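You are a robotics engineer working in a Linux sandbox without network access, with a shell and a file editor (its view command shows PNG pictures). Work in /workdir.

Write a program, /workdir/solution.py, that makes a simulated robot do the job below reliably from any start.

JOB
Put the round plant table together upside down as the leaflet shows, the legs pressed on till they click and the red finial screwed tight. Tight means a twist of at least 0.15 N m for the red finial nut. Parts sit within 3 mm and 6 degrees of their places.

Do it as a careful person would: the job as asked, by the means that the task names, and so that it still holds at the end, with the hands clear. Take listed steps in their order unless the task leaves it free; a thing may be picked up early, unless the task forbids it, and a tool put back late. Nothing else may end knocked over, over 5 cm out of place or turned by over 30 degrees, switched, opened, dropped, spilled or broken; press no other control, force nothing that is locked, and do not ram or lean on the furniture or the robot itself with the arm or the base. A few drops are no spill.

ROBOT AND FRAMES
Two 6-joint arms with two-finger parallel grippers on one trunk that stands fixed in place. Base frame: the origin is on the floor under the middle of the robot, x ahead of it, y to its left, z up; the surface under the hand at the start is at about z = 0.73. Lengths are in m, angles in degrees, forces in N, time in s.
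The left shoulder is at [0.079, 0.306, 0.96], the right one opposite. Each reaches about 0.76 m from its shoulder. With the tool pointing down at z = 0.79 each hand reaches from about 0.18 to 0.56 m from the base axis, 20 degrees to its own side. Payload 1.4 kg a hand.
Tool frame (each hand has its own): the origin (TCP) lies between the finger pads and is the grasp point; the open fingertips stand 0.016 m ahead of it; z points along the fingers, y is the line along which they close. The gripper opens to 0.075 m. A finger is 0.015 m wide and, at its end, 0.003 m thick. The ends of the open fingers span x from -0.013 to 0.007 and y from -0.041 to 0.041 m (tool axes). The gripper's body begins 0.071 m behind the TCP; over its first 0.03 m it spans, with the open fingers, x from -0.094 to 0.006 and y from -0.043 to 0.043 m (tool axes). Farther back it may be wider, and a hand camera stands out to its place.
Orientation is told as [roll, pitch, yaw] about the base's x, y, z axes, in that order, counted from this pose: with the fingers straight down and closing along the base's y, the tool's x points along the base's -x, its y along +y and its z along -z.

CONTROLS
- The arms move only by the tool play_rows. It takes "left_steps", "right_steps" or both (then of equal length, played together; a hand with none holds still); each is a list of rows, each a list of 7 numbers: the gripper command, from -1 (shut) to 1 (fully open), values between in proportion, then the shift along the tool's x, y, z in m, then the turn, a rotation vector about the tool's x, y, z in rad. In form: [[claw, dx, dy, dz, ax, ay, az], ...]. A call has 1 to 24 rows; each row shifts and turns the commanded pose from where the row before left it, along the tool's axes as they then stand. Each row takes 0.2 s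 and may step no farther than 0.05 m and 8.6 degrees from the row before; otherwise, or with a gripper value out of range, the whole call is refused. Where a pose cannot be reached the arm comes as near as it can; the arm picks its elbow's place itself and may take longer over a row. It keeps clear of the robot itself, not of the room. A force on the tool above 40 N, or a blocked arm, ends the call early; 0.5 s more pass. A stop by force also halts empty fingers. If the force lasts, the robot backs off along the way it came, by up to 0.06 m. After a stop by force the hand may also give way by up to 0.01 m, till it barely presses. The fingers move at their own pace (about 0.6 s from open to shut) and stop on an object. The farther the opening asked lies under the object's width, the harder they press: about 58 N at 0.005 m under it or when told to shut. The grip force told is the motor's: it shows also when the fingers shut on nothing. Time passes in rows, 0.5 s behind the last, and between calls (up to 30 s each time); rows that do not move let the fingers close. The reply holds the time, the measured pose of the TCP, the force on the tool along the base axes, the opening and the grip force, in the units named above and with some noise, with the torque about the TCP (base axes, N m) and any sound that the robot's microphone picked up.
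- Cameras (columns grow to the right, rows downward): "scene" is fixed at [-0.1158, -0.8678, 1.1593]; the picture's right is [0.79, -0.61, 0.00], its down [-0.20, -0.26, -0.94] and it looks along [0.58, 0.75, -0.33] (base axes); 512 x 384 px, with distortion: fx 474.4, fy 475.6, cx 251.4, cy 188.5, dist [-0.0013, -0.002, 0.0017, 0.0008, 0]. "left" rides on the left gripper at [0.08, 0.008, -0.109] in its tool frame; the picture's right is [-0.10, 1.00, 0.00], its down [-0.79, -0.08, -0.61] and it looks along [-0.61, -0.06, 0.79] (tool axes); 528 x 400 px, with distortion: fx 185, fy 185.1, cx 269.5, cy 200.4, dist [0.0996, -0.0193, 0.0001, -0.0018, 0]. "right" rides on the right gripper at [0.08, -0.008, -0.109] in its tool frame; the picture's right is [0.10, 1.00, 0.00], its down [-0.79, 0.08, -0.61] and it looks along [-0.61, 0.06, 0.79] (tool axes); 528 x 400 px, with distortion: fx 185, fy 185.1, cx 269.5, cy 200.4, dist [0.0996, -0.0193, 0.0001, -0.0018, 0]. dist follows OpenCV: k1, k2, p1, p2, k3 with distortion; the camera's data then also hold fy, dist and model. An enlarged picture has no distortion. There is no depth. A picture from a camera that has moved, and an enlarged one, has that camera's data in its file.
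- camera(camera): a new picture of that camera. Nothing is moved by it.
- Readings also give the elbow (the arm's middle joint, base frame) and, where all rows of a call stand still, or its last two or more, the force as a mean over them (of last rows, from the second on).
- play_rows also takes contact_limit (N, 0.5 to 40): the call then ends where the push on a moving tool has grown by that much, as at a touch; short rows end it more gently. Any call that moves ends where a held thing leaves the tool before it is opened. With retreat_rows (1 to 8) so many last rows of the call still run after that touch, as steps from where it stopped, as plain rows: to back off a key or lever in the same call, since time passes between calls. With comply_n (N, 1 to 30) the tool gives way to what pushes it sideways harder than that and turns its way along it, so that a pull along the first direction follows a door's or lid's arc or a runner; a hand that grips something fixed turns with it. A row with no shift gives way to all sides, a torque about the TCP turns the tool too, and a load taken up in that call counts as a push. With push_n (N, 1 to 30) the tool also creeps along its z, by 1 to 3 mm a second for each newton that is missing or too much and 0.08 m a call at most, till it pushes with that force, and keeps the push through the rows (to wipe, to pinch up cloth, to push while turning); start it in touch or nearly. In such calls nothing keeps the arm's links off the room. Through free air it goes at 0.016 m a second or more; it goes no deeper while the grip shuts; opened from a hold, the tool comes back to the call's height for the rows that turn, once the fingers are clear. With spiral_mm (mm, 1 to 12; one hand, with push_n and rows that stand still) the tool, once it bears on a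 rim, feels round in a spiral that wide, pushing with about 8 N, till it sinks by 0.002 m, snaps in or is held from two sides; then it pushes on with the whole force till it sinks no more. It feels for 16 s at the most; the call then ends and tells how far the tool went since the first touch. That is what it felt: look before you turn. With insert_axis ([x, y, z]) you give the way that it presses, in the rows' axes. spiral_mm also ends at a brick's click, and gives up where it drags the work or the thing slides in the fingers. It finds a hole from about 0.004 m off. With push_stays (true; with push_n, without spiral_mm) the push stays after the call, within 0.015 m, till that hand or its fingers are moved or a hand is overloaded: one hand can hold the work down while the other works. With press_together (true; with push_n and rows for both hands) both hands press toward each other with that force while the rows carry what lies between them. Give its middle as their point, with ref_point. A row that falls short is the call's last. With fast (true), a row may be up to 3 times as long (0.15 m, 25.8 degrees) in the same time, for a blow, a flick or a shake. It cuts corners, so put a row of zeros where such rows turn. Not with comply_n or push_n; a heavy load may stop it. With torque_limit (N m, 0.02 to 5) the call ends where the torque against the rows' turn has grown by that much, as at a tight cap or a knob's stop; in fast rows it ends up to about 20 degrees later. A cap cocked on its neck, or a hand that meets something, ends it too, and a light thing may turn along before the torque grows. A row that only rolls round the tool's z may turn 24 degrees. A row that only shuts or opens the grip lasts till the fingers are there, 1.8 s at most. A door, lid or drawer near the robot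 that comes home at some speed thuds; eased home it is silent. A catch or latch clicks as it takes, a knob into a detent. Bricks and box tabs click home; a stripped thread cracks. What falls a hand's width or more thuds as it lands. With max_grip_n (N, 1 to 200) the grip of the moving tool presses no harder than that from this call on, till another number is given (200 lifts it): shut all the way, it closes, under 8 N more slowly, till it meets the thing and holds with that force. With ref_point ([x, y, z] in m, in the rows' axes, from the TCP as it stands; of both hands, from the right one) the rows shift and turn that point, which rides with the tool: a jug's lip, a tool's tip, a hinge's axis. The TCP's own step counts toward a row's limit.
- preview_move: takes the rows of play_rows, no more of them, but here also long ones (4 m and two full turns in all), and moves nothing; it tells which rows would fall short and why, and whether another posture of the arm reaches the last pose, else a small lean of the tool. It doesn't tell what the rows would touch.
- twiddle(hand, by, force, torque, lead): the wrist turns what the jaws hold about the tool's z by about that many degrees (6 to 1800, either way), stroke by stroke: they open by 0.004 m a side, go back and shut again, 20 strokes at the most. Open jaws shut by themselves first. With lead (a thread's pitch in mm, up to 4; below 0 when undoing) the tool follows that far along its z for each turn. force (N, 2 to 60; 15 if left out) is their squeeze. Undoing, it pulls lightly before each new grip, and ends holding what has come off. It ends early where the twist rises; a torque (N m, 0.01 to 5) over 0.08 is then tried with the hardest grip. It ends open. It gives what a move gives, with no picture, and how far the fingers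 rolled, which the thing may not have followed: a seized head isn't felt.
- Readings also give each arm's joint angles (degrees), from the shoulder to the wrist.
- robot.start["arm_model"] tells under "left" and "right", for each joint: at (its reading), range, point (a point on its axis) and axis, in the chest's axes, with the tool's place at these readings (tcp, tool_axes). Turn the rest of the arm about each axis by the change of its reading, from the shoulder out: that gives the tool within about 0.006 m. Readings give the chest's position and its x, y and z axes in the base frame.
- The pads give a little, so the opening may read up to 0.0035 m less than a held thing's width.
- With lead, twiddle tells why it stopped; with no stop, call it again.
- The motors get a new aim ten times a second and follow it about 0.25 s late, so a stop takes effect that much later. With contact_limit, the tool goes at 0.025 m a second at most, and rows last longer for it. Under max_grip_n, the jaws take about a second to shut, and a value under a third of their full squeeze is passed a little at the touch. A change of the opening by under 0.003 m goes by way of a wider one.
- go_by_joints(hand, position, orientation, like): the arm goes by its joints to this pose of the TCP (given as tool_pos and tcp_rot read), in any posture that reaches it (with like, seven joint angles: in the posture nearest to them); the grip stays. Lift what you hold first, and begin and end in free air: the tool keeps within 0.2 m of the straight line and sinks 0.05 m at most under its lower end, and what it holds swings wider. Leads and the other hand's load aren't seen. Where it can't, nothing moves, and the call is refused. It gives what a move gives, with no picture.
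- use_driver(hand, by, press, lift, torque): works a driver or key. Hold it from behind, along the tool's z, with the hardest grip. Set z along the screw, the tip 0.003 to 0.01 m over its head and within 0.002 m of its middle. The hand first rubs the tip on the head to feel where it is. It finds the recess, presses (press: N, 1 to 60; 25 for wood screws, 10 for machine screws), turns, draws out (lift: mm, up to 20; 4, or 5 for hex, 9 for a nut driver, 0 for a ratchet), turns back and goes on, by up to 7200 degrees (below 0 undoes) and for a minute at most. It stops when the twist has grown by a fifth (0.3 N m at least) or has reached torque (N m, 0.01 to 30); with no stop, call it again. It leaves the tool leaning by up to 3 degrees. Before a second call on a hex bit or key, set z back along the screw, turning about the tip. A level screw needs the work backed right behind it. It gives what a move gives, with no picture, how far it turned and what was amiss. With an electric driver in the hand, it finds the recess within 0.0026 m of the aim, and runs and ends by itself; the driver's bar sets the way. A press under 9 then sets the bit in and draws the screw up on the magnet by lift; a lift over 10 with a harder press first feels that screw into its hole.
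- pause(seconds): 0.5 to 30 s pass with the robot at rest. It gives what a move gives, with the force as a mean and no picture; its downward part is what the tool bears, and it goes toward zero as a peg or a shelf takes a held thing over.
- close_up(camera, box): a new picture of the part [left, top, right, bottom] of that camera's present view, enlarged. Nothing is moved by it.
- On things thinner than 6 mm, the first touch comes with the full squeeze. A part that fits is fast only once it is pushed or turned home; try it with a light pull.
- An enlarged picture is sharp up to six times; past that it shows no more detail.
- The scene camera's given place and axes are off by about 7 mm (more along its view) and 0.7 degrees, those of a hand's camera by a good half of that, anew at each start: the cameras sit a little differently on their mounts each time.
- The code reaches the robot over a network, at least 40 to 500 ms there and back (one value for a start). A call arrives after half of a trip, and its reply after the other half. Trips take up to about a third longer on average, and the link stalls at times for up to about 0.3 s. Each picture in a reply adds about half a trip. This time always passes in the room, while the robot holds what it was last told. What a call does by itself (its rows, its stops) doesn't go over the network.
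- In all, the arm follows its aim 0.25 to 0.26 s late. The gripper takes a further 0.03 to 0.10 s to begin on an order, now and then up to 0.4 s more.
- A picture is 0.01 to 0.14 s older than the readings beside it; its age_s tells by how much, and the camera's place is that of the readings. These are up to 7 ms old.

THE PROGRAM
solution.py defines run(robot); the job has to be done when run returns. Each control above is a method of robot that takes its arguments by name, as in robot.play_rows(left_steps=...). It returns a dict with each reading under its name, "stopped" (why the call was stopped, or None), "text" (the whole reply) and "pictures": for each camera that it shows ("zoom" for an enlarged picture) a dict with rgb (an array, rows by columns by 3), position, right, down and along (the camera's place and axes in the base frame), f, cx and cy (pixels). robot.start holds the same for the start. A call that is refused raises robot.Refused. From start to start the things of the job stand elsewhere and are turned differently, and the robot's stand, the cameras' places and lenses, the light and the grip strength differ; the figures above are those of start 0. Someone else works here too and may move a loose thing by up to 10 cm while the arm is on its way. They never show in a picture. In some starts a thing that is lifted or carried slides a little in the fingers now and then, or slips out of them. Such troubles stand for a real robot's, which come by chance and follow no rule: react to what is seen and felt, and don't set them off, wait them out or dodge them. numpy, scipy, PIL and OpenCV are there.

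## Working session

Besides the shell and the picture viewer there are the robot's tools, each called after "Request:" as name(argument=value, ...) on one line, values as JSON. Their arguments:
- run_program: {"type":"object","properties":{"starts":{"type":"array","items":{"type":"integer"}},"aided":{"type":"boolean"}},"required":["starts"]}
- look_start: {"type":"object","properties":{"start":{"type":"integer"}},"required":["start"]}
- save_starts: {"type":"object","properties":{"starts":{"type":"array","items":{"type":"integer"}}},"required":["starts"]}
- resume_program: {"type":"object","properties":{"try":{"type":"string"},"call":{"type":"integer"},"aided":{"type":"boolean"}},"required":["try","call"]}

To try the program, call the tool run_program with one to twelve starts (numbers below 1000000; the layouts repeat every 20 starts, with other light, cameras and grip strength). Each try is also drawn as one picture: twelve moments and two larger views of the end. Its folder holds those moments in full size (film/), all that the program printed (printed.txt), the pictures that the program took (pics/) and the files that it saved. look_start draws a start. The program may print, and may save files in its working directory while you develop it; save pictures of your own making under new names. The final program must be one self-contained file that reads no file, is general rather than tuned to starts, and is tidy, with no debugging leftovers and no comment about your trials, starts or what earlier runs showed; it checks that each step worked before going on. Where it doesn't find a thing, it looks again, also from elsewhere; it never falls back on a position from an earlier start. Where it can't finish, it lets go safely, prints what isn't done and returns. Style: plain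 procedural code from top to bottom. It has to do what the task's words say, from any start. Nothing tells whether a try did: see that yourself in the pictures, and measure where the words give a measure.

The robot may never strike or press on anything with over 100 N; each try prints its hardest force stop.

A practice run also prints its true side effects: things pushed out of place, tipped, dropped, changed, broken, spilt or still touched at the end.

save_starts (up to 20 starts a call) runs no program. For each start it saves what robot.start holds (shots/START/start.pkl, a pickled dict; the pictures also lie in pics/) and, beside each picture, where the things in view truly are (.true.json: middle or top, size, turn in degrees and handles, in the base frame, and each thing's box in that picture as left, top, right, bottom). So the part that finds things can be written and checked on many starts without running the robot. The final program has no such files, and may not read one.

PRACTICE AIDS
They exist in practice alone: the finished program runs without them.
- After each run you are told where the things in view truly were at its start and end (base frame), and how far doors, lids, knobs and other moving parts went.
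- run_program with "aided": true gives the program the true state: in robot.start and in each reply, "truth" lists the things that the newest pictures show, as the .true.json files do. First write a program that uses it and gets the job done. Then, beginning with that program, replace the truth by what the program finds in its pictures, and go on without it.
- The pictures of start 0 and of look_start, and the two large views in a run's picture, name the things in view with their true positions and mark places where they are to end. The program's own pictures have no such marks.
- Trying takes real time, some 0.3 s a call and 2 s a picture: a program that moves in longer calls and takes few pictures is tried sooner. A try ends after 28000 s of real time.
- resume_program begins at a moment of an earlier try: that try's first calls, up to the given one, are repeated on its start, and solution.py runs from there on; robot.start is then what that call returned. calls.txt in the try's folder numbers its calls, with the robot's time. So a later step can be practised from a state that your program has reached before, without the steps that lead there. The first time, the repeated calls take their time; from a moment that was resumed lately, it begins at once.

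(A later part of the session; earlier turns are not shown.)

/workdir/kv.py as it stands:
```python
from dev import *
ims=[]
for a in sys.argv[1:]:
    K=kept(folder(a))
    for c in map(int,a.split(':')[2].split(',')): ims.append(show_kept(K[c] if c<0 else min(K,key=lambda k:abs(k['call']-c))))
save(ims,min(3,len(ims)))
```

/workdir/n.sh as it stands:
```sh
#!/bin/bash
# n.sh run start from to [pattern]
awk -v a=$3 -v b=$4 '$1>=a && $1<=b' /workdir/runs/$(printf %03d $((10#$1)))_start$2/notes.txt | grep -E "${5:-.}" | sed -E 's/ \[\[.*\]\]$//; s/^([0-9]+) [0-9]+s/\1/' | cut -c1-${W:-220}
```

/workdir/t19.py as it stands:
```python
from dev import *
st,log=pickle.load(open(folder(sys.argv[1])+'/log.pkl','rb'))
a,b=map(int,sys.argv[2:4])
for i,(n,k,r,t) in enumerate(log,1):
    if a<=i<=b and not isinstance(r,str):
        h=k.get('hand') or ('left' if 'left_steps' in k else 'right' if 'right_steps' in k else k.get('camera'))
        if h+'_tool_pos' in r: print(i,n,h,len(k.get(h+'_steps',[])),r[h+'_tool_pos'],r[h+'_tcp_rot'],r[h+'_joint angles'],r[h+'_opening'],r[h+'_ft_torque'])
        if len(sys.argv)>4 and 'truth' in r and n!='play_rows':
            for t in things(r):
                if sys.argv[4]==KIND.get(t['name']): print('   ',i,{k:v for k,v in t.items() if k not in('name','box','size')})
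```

```bash
cd /workdir; W=210 ./n.sh 20 19 0 330 "=====|plan|slid|SETBACK|forget|search|TEXT|closed|examine" | cut -c1-190
```

```text
5 examine upper <305.9 -356.0 746.9 yaw 90.2 tilt 0.2> -> upper <306.1 -356.2 759.0 yaw 90.2 tilt 179.6> True 0.827 176 0.929 0 1 4 [2.3 2.49 1.59 1.92]
6 examine lower <450.5 -255.8 738.9 yaw 177.8 tilt 0.8> -> lower <450.6 -255.6 738.7 yaw 177.8 tilt 0.1> True 0.913 141 0.905 0 1 2 [2.17 1.57 1.08 1.08]
9 examine nut <201.2 67.9 730.0 yaw -0.0 tilt 0.1> -> nut <200.8 68.4 730.7 yaw -0.0 tilt 0.1> True 0.925 50.9 0.964 0 1 0 [1.29 0.764]
10 examine rail <425.8 -402.8 738.8 yaw 56.8 tilt 0.6> -> rail <425.8 -402.9 738.5 yaw 56.9 tilt 0.3> True 0.904 67.8 0.922 0 1 0 [1.28 0.472]
13 examine rail <207.8 -318.6 730.3 yaw 49.7 tilt 0.4> -> rail <206.6 -317.6 728.9 yaw 48.9 tilt 0.7> True 0.925 107 0.938 0.0584 1 0 [1.22 1.22 1.22 1.22 1.22 1.05 1.05 0.246 0.226 1.22 1.2
16 examine rail <663.2 -393.1 730.1 yaw 2.9 tilt 0.6> -> rail <663.8 -393.1 727.6 yaw 2.0 tilt 1.4> True 0.922 162 0.807 0 1 0 [1.24 0.557]
19 examine rail <561.4 -340.6 737.0 yaw 92.5 tilt 91.8> -> rail <592.7 -338.9 734.8 yaw 92.6 tilt 90.6> True 0.923 112 0.955 0 1 0 [0.75 1.29]
20 examine foot <358.8 72.0 738.4 yaw 0.0 tilt 0.2> -> foot <359.7 71.9 738.0 yaw 0.1 tilt 0.3> True 0.925 55.5 0.913 0 1 0 [1.28 0.592]
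23 examine foot <432.7 135.3 738.3 yaw 0.0 tilt 0.2> -> foot <433.2 135.7 738.0 yaw 0.2 tilt 0.6> True 0.924 54.5 0.849 0 1 0 [1.25 0.566]
26 examine foot <335.3 236.4 738.0 yaw 0.0 tilt 0.3> -> foot <335.3 237.9 738.1 yaw 0.2 tilt 0.7> True 0.924 54.5 0.877 0 1 0 [1.27 0.548]
26 search [foot]
28 search [foot]
33 search [foot]
36 examine foot <566.9 311.2 729.8 yaw 0.0 tilt 0.2> -> foot <566.3 310.3 732.2 yaw -7.3 tilt 0.7> True 0.861 43.9 0.888 0 1 0 [1.2 1.2 1.2 1.2 1.2 1.19 1.02 1.2 1.19 1.2 1.2 1.21 1.21 0.852
36 search []
36 ===== rail <206.6 -317.6 728.9 yaw 48.9 tilt 0.7>
36 plan rail 2.12 4
40 examine rail <206.6 -317.6 728.9 yaw 48.9 tilt 0.7> -> rail <206.8 -318.9 731.7 yaw 49.1 tilt 1.8> True 0.922 65.5 0.928 0 1 0 [1.28 0.498]
44 closed 12 54 [-0.0 -0.3 0.4|-0.17 0.37 -0.07]
46 plan rail 1.05 1
84 ===== rail <425.8 -402.9 738.5 yaw 56.9 tilt 0.3>
84 plan rail 2 2
87 examine rail <425.8 -402.9 738.5 yaw 56.9 tilt 0.3> -> rail <426.1 -402.5 737.6 yaw 56.6 tilt 0.2> True 0.925 58.3 0.955 0 1 0 [1.31 0.455]
91 closed 12 54.2 [0.5 1.2 0.1|1.39 -0.99 0.12]
93 plan rail 1 1
107 ===== rail <592.7 -338.9 734.8 yaw 92.6 tilt 90.6>
107 plan rail 10.5 242
107 plan slide rail 1.43
110 examine rail <592.7 -338.9 734.8 yaw 92.6 tilt 90.6> -> rail <592.3 -338.5 736.7 yaw 93.1 tilt 90.8> True 0.918 141 0.949 0 1 0 [1.28 0.753]
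116 slid [1.8 -0.5 0.3|-0.02 4.15 -0.14] (-5.9 0.3 8.9)
119 examine rail <612.3 -338.5 736.7 yaw 93.1 tilt 90.8> -> rail <592.6 -339.7 736.3 yaw 93.1 tilt 90.4> True 0.907 170 0.948 0.00446 1 0 [0.00867 0.00867 0.0728 0.968 0.975 0.738 0.74 0.212
119 plan rail 9.16 484
122 examine rail <592.6 -339.7 736.3 yaw 93.1 tilt 90.4> -> rail <591.9 -338.3 735.2 yaw 92.9 tilt 89.7> True 0.803 137 0.937 0.0146 1 0 [1.12 1.12 1.12 0.231 0.185 1.12 1.12 0.684 0.763 0.1
131 SETBACK the fingers do not get down to the rail
131 ===== rail <663.8 -393.1 727.6 yaw 2.0 tilt 1.4>
131 plan rail 2.32 2
134 examine rail <663.8 -393.1 727.6 yaw 2.0 tilt 1.4> -> rail <665.0 -391.8 729.6 yaw 1.6 tilt 0.5> True 0.921 158 0.832 0 1 0 [1.21 0.553]
140 closed 12 54.1 [-0.1 -0.2 1.4|0.52 -0.59 0.00]
142 plan rail 1.23 1
163 ===== rail <591.9 -338.3 735.2 yaw 92.9 tilt 89.7>
163 plan rail 9.93 293
163 plan slide rail 1.23
166 examine rail <591.9 -338.3 735.2 yaw 92.9 tilt 89.7> -> rail <592.0 -338.8 736.4 yaw 92.4 tilt 90.5> True 0.904 152 0.96 0 1 0 [1.26 0.738]
169 slid [1.5 0.6 0.4|-1.58 1.89 -0.67] (-7.0 -3.1 7.4)
172 examine rail <602.0 -321.5 736.4 yaw 92.4 tilt 90.5> -> rail <591.9 -339.1 736.7 yaw 92.1 tilt 90.4> True 0.915 168 0.961 0 1 0 [0.771 0.771 0.288 0.98 1.35 0.748 0.748 -0.00354 -0.0441 
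172 plan rail 11.9 552
172 plan slide rail 1.36
175 examine rail <591.9 -339.1 736.7 yaw 92.1 tilt 90.4> -> rail <592.2 -338.4 736.6 yaw 92.3 tilt 90.8> True 0.919 140 0.959 0 1 0 [1.28 0.76]
180 slid [3.3 1.2 0.1|-0.53 3.28 -0.33] (-5.9 -2.2 7.5)
183 examine rail <609.5 -328.4 736.6 yaw 92.3 tilt 90.8> -> rail <592.7 -338.2 736.4 yaw 92.2 tilt 90.5> True 0.914 172 0.949 0 1 0 [-0.148 -0.148 -0.199 0.993 0.99 0.753 0.753 0.164 0.0195 
183 plan rail 11.5 541
183 plan slide rail 1.24
186 examine rail <592.7 -338.2 736.4 yaw 92.2 tilt 90.5> -> rail <592.8 -338.3 736.7 yaw 92.4 tilt 90.8> True 0.919 148 0.953 0 1 0 [1.28 0.744]
191 slid [-0.1 2.0 0.8|-1.49 2.57 -0.63] (-6.7 -2.4 7.0)
194 examine rail <602.8 -321.0 736.7 yaw 92.4 tilt 90.8> -> rail <592.6 -338.8 737.2 yaw 92.1 tilt 90.7> True 0.917 169 0.957 0 1 0 [0.763 0.763 0.342 1.02 1.01 0.758 0.758 -0.013 -0.018 0.8
194 plan rail 10.8 408
194 plan slide rail 1.39
197 examine rail <592.6 -338.8 737.2 yaw 92.1 tilt 90.7> -> rail <593.1 -338.1 736.7 yaw 92.3 tilt 90.9> True 0.919 146 0.947 0 1 0 [1.28 0.752]
201 slid [0.5 0.5 -0.2|-0.71 3.67 -0.31] (-6.5 -2.5 8.1)
204 examine rail <610.4 -328.1 736.7 yaw 92.3 tilt 90.9> -> rail <593.2 -337.8 736.6 yaw 92.1 tilt 90.7> True 0.919 171 0.951 0 1 0 [-0.0554 -0.0554 -0.192 0.99 0.991 0.759 0.759 0.0668 -0.0
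204 plan rail 10.8 386
204 plan slide rail 1.24
207 examine rail <593.2 -337.8 736.6 yaw 92.1 tilt 90.7> -> rail <593.3 -338.0 736.7 yaw 92.2 tilt 90.9> True 0.916 160 0.956 0 1 0 [1.27 0.751]
211 slid [2.5 3.5 0.7|-1.50 1.81 -0.63] (-5.5 -1.3 7.3)
214 examine rail <603.3 -320.7 736.7 yaw 92.2 tilt 90.9> -> rail <595.1 -334.7 736.9 yaw 91.9 tilt 90.7> True 0.919 169 0.955 0 1 0 [0.872 0.872 0.869 1.04 1.04 0.881 0.881 0.102 0.0427 1.04
214 plan rail 6.91 125
217 examine rail <595.1 -334.7 736.9 yaw 91.9 tilt 90.7> -> rail <594.7 -335.6 735.2 yaw 91.7 tilt 89.7> True 0.923 124 0.95 0 1 0 [1.25 1.25]
224 closed 29.2 53.9 [0.3 1.5 -0.8|1.70 0.31 0.22]
226 plan rail 4.19 18
235 plan rail 2.65 2
240 examine rail <434.4 261.8 785.5 yaw -129.1 tilt 89.8> -> rail <420.4 286.6 784.1 yaw -109.1 tilt 90.1> True 0.921 170 0.565 0 1 2 [1.16 1.65]
240 plan rail 5.24 76
240 plan slide rail 1.44
243 examine rail <420.4 286.6 784.1 yaw -109.1 tilt 90.1> -> rail <420.8 288.2 782.3 yaw -129.3 tilt 90.2> True 0.923 97.8 0.452 0 1 0 [1.13 0.505]
249 slid [19.4 0.4 5.5|0.04 0.16 0.03] (-1.5 0.9 8.0)
252 examine rail <440.8 288.2 782.3 yaw -129.3 tilt 90.2> -> rail <468.7 311.1 744.6 yaw 26.4 tilt 89.6> True 0.924 63.8 0.906 0 0.994 0 [0.435 0.435 0.61 0.275 0.173 1.29 1.29 0.535 0.731 0
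252 plan rail 7.12 127
255 examine rail <468.7 311.1 744.6 yaw 26.4 tilt 89.6> -> rail <471.4 310.2 744.6 yaw 26.6 tilt 90.0> True 0.906 149 0.872 0 1 2 [1.74 1.26]
260 closed 29.2 54.3 [2.8 5.0 3.2|1.02 -0.75 0.55]
262 plan rail 4.22 20
273 plan rail 3.07 9
278 examine rail <365.5 159.7 783.7 yaw 79.7 tilt 89.9> -> rail <331.4 202.3 746.2 yaw 158.2 tilt 89.8> False 0.568 44.9 0.293 0.128 0.661 0 [0.22 0.22 0.351 0.208 0.261 0.555 0.565 0.46 0.3
279 examine rail <365.5 159.7 783.7 yaw 79.7 tilt 89.9> -> rail <340.4 167.1 783.5 yaw -103.0 tilt 89.5> True 0.679 23.7 0.587 0 1 0 [0.309 0.309 0.236 0.263 0.384 0.575 0.559 0.839 0.734 0.
279 SETBACK the rail is not seen where it was
279 ===== rail <340.4 167.1 783.5 yaw -103.0 tilt 89.5>
279 plan rail 2.64 2
283 forget rail <340.4 167.1 783.5 yaw -103.0 tilt 89.5> True
283 SETBACK the rail is not seen where it was
287 examine rail <384.1 109.0 744.8 yaw 148.0 tilt 89.8> -> rail <399.9 134.0 744.0 yaw 148.2 tilt 90.2> True 0.889 125 0.866 0.00885 1 2 [1.26 1.72]
287 search []
287 ===== rail <399.9 134.0 744.0 yaw 148.2 tilt 90.2>
287 plan rail 5.85 10
292 examine rail <399.9 134.0 744.0 yaw 148.2 tilt 90.2> -> rail <400.0 134.9 745.6 yaw 147.8 tilt 90.2> True 0.916 131 0.931 0 1 0 [1.24 1.24]
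297 closed 29.2 54 [1.1 1.3 1.4|0.57 0.76 -0.06]
299 plan rail 3.98 5
310 plan rail 2.65 6
313 forget foot <433.2 135.7 738.0 yaw 0.2 tilt 0.6> True
314 examine rail <441.3 68.2 784.7 yaw -134.3 tilt 90.2> -> rail <442.9 67.9 783.6 yaw 148.9 tilt 90.2> True 0.925 147 0.796 0 1 0 [1.21 0.587]
319 closed 12 54.4 [-1.0 -0.3 -1.3|0.16 0.33 -0.15]
321 plan rail 1.33 1
```

```bash
cd /workdir; export OMP_NUM_THREADS=1; python3 t19.py 20:19 224 240 rail | cut -c1-200; W=170 ./n.sh 20 19 224 236 "grip|home"; python3 kv.py 20:19:226,229,240,265,278,302
```

```text
224 play_rows right 1 [0.5754, -0.3182, 0.7467] [-1.7, 18.3, 87.7] [8.4, 76.3, 0.0, 40.7, 64.8, 108.3, -79.3] 0.0292 [-0.07, -0.04, 0.03]
225 play_rows right 6 [0.5778, -0.3173, 0.7881] [-2.1, 18.2, 87.6] [8.4, 73.2, 0.0, 37.4, 70.8, 108.3, -79.3] 0.0292 [-0.07, -0.05, -0.02]
    226 {'centre': [0.582, -0.336, 0.777], 'yaw': -88.0, 'tilt': 90, 'foot_top_z': [0.77, 0.783]}
    226 {'centre': [0.405, -0.03, 0.77], 'yaw': 0.0, 'tilt': 0, 'foot_top_z': [0.755, 0.785]}
    226 {'centre': [0.465, -0.091, 0.77], 'yaw': -90.0, 'tilt': 0, 'foot_top_z': [0.755, 0.785]}
    226 {'centre': [0.405, -0.151, 0.77], 'yaw': -180.0, 'tilt': 0, 'foot_top_z': [0.755, 0.785]}
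227 play_rows right 24 [0.4058, 0.3461, 1.1189] [118.2, -76.7, -72.9] [66.0, 59.2, 0.0, 35.6, -11.5, 111.2, 9.4] 0.0292 [-0.05, -0.04, 0.08]
228 play_rows right 10 [0.4112, 0.2698, 0.8428] [14.9, -69.7, 13.4] [65.2, 62.4, 0.0, 68.0, -16.7, 123.6, 19.1] 0.0292 [-0.02, 0.03, 0.04]
    229 {'centre': [0.428, 0.271, 0.81], 'yaw': -110.0, 'tilt': 90, 'foot_top_z': [0.765, 0.856]}
    229 {'centre': [0.405, -0.03, 0.77], 'yaw': 0.0, 'tilt': 0, 'foot_top_z': [0.755, 0.785]}
    229 {'centre': [0.465, -0.091, 0.77], 'yaw': -90.0, 'tilt': 0, 'foot_top_z': [0.755, 0.785]}
    229 {'centre': [0.405, -0.151, 0.77], 'yaw': -180.0, 'tilt': 0, 'foot_top_z': [0.755, 0.785]}
    230 {'centre': [0.428, 0.271, 0.81], 'yaw': -110.0, 'tilt': 90, 'foot_top_z': [0.765, 0.856]}
    230 {'centre': [0.405, -0.03, 0.77], 'yaw': 0.0, 'tilt': 0, 'foot_top_z': [0.755, 0.785]}
    230 {'centre': [0.465, -0.091, 0.77], 'yaw': -90.0, 'tilt': 0, 'foot_top_z': [0.755, 0.785]}
    230 {'centre': [0.405, -0.151, 0.77], 'yaw': -180.0, 'tilt': 0, 'foot_top_z': [0.755, 0.785]}
231 play_rows right 3 [0.4106, 0.2727, 0.8193] [14.2, -69.2, 14.5] [65.2, 65.7, 0.0, 66.6, -18.0, 123.1, 19.1] 0.0292 [-0.05, -0.02, -0.05]
232 play_rows right 3 [0.4132, 0.2725, 0.818] [16.5, -69.8, 11.8] [65.1, 66.2, 0.0, 66.7, -19.5, 123.5, 19.4] 0.0292 [-0.07, 0.02, 0.01]
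233 play_rows right 1 [0.4124, 0.2732, 0.8188] [16.7, -69.8, 11.7] [65.2, 66.1, 0.0, 66.7, -19.4, 123.4, 19.4] 0.0292 [-0.03, 0.0, 0.01]
234 play_rows right 1 [0.4127, 0.273, 0.8185] [16.7, -69.8, 11.7] [65.2, 66.1, 0.0, 66.7, -19.4, 123.4, 19.5] 0.0432 [-0.03, 0.02, 0.02]
235 play_rows right 9 [0.3637, 0.2486, 0.8406] [16.6, -70.0, 11.6] [69.1, 54.6, 0.0, 84.4, -24.7, 127.4, 21.3] 0.0432 [-0.06, 0.05, 0.08]
236 play_rows right 24 [0.4896, -0.4074, 0.965] [-12.9, -31.8, -9.9] [-9.1, 18.5, 0.0, 90.1, 39.8, 103.3, 0.7] 0.0432 [-0.05, -0.07, 0.0]
237 play_rows right 14 [0.1903, -0.4837, 1.0042] [0.1, -0.9, -55.0] [-54.8, -1.3, 0.0, 100.2, 80.2, 89.9, 0.2] 0.0432 [-0.04, -0.02, 0.0]
238 play_rows left 14 [0.4003, 0.3158, 0.8169] [6.5, 49.7, 121.8] [-29.7, 37.5, 0.0, 120.9, 29.2, 40.4, 85.4] 0.0252 [0.0, 0.05, -0.01]
    239 {'centre': [0.43, 0.274, 0.784], 'yaw': -65.0, 'tilt': 90, 'foot_top_z': [0.739, 0.83]}
    239 {'centre': [0.405, -0.03, 0.77], 'yaw': 0.0, 'tilt': 0, 'foot_top_z': [0.755, 0.785]}
    239 {'centre': [0.465, -0.091, 0.77], 'yaw': -90.0, 'tilt': 0, 'foot_top_z': [0.755, 0.785]}
    239 {'centre': [0.405, -0.151, 0.77], 'yaw': -180.0, 'tilt': 0, 'foot_top_z': [0.755, 0.785]}
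    240 {'centre': [0.43, 0.274, 0.784], 'yaw': -65.0, 'tilt': 90, 'foot_top_z': [0.739, 0.83]}
    240 {'centre': [0.405, -0.03, 0.77], 'yaw': 0.0, 'tilt': 0, 'foot_top_z': [0.755, 0.785]}
    240 {'centre': [0.465, -0.091, 0.77], 'yaw': -90.0, 'tilt': 0, 'foot_top_z': [0.755, 0.785]}
    240 {'centre': [0.405, -0.151, 0.77], 'yaw': -180.0, 'tilt': 0, 'foot_top_z': [0.755, 0.785]}
226 grip [-0.3 0.1 0.2|0.22 3.16 0.08] 0.917 [1.2] 104 29.2
230 grip [0.2 -0.1 0.1|0.31 -1.23 0.20] 0.914 [0.885] 103 29.2
231   home 0 (-0.4 0.4 -0.5) 0.463
```

View /workdir/v/m.png

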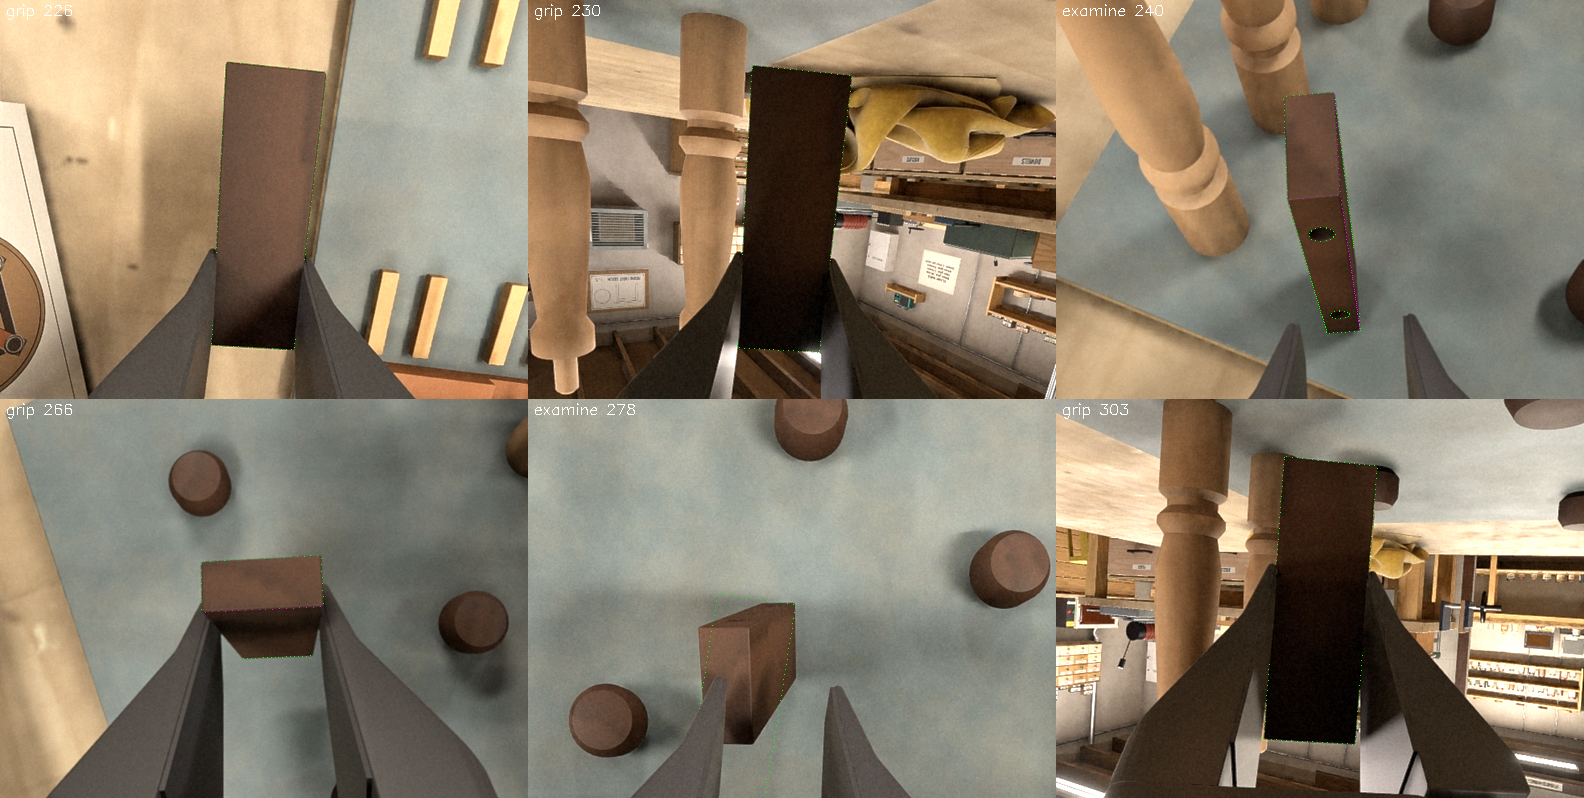

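```bash
cd /workdir; export OMP_NUM_THREADS=1; python3 t19.py 20:19 264 284 rail | grep -v "0.77\]," | cut -c1-130; W=170 ./n.sh 20 19 262 284 "grip|home|locate"; python3 kv.py 20:19:19,110,119,255,279,262
```

```text
264 play_rows left 7 [0.3556, 0.155, 0.8559] [-1.2, 41.3, -106.3] [47.5, 43.5, 0.0, 92.2, 70.0, 123.6, -50.4] 0.0292 [0.0, -0.05, 
    265 {'centre': [0.35, 0.16, 0.814], 'yaw': 71.0, 'tilt': 90, 'foot_top_z': [0.768, 0.86]}
    266 {'centre': [0.35, 0.16, 0.814], 'yaw': 71.0, 'tilt': 90, 'foot_top_z': [0.768, 0.86]}
267 play_rows left 5 [0.3568, 0.1532, 0.8313] [-0.8, 48.0, -106.6] [49.0, 51.5, 0.0, 89.2, 70.8, 128.3, -46.1] 0.0292 [-0.04, 0.06
268 play_rows left 1 [0.3582, 0.1518, 0.8285] [-0.2, 47.2, -105.4] [48.8, 51.8, 0.0, 88.6, 70.5, 127.7, -45.8] 0.0292 [0.05, 0.04,
269 play_rows left 1 [0.3587, 0.1542, 0.8296] [-0.5, 47.5, -105.2] [48.4, 51.9, 0.0, 88.4, 71.0, 127.7, -45.6] 0.0292 [-0.05, -0.0
270 play_rows left 3 [0.3578, 0.1539, 0.8257] [-0.3, 48.6, -106.5] [49.0, 52.4, 0.0, 89.4, 69.8, 129.0, -45.9] 0.0292 [-0.05, 0.04
271 play_rows left 1 [0.358, 0.1538, 0.8261] [-0.3, 48.5, -106.5] [49.0, 52.3, 0.0, 89.4, 69.9, 129.0, -46.0] 0.0292 [-0.03, 0.0, 
272 play_rows left 1 [0.358, 0.1539, 0.8261] [-0.3, 48.5, -106.5] [49.0, 52.3, 0.0, 89.4, 69.9, 129.0, -46.0] 0.0432 [-0.02, -0.01
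273 play_rows left 7 [0.3495, 0.1118, 0.8703] [0.7, 48.3, -106.1] [53.8, 52.7, 0.0, 77.1, 84.2, 126.7, -41.0] 0.0432 [-0.03, -0.01
274 play_rows left 24 [0.1905, 0.4887, 0.9997] [-0.1, -0.2, 55.2] [-55.3, 0.2, 0.0, 99.9, 79.7, 89.9, -0.2] 0.0432 [0.02, 0.06, -0
275 play_rows right 24 [0.4652, -0.0197, 0.9134] [-17.4, 25.4, 107.7] [48.5, 54.5, 0.0, 49.6, 72.8, 120.3, -63.9] 0.0252 [0.03, 0.
276 play_rows right 8 [0.307, 0.1789, 0.8442] [-7.2, 34.2, 156.3] [76.8, 72.4, 0.0, 33.6, 72.5, 124.8, -82.2] 0.0252 [-0.06, 0.06,
    277 {'centre': [0.342, 0.177, 0.787], 'yaw': 137.0, 'tilt': 107, 'foot_top_z': [0.739, 0.835]}
    278 {'centre': [0.342, 0.177, 0.787], 'yaw': 137.0, 'tilt': 107, 'foot_top_z': [0.739, 0.835]}
    279 {'centre': [0.342, 0.177, 0.787], 'yaw': 137.0, 'tilt': 107, 'foot_top_z': [0.739, 0.835]}
280 play_rows right 24 [0.3184, -0.4634, 0.9872] [-7.5, 2.6, -7.0] [-25.4, 16.2, 0.0, 85.2, 78.7, 97.9, -18.6] 0.0252 [-0.05, -0.0
281 play_rows right 8 [0.1892, -0.485, 1.0017] [0.3, -0.3, -55.4] [-55.3, -0.7, 0.0, 100.3, 80.1, 89.7, 0.2] 0.0252 [-0.08, 0.06, 
282 play_rows left 11 [0.3656, 0.2306, 0.8258] [6.9, 51.4, 76.3] [-12.2, 51.5, 0.0, 94.6, 69.6, 49.7, 47.4] 0.0252 [0.06, -0.04, -
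    283 {'centre': [0.394, 0.122, 0.745], 'yaw': -32.0, 'tilt': 90, 'foot_top_z': [0.739, 0.752]}
    284 {'centre': [0.394, 0.122, 0.745], 'yaw': -32.0, 'tilt': 90, 'foot_top_z': [0.739, 0.752]}
262 grip [-7.0 -0.4 9.5|-1.23 6.42 1.17] 0.84 [0.799 0.784 0.451 0.813 0.379 0.591] 43.7 29.2
265 locate left [-0.7 1.2 -1.0|-0.20 0.33 0.08] 0.893 138 0.619
266 grip [0.4 0.1 -3.7|0.40 -6.54 0.37] 0.922 [0.764 1.13] 49.8 29.2
267   home 0 (-1.3 -0.8 1.5) 1.3
268   home 1 (-0.1 -3.1 -0.7) 2.13
269   home 2 (0.3 -1.0 0.1) 0.773
277 locate right [0.0 -2.8 0.8|-0.18 -0.09 0.11] 0.893 187 0.33
278 locate right [0.0 0.0 0.0|0.00 0.00 0.00] 0 0 0.159
278 locate right [0.8 0.8 0.8|-0.09 0.35 -0.05] 0 0 0.159
279 locate right [0.0 0.0 0.0|0.00 0.00 0.00] 0 0 0.159
279 locate right [0.8 0.8 0.8|-0.09 0.35 -0.05] 0 0 0.159
283 locate left [-0.4 -0.8 -0.5|-0.05 -0.02 -0.13] 0.909 176 0.359
284 locate left [-0.0 -0.1 -0.1|-0.01 -0.00 -0.00] 0.913 176 0.155
```

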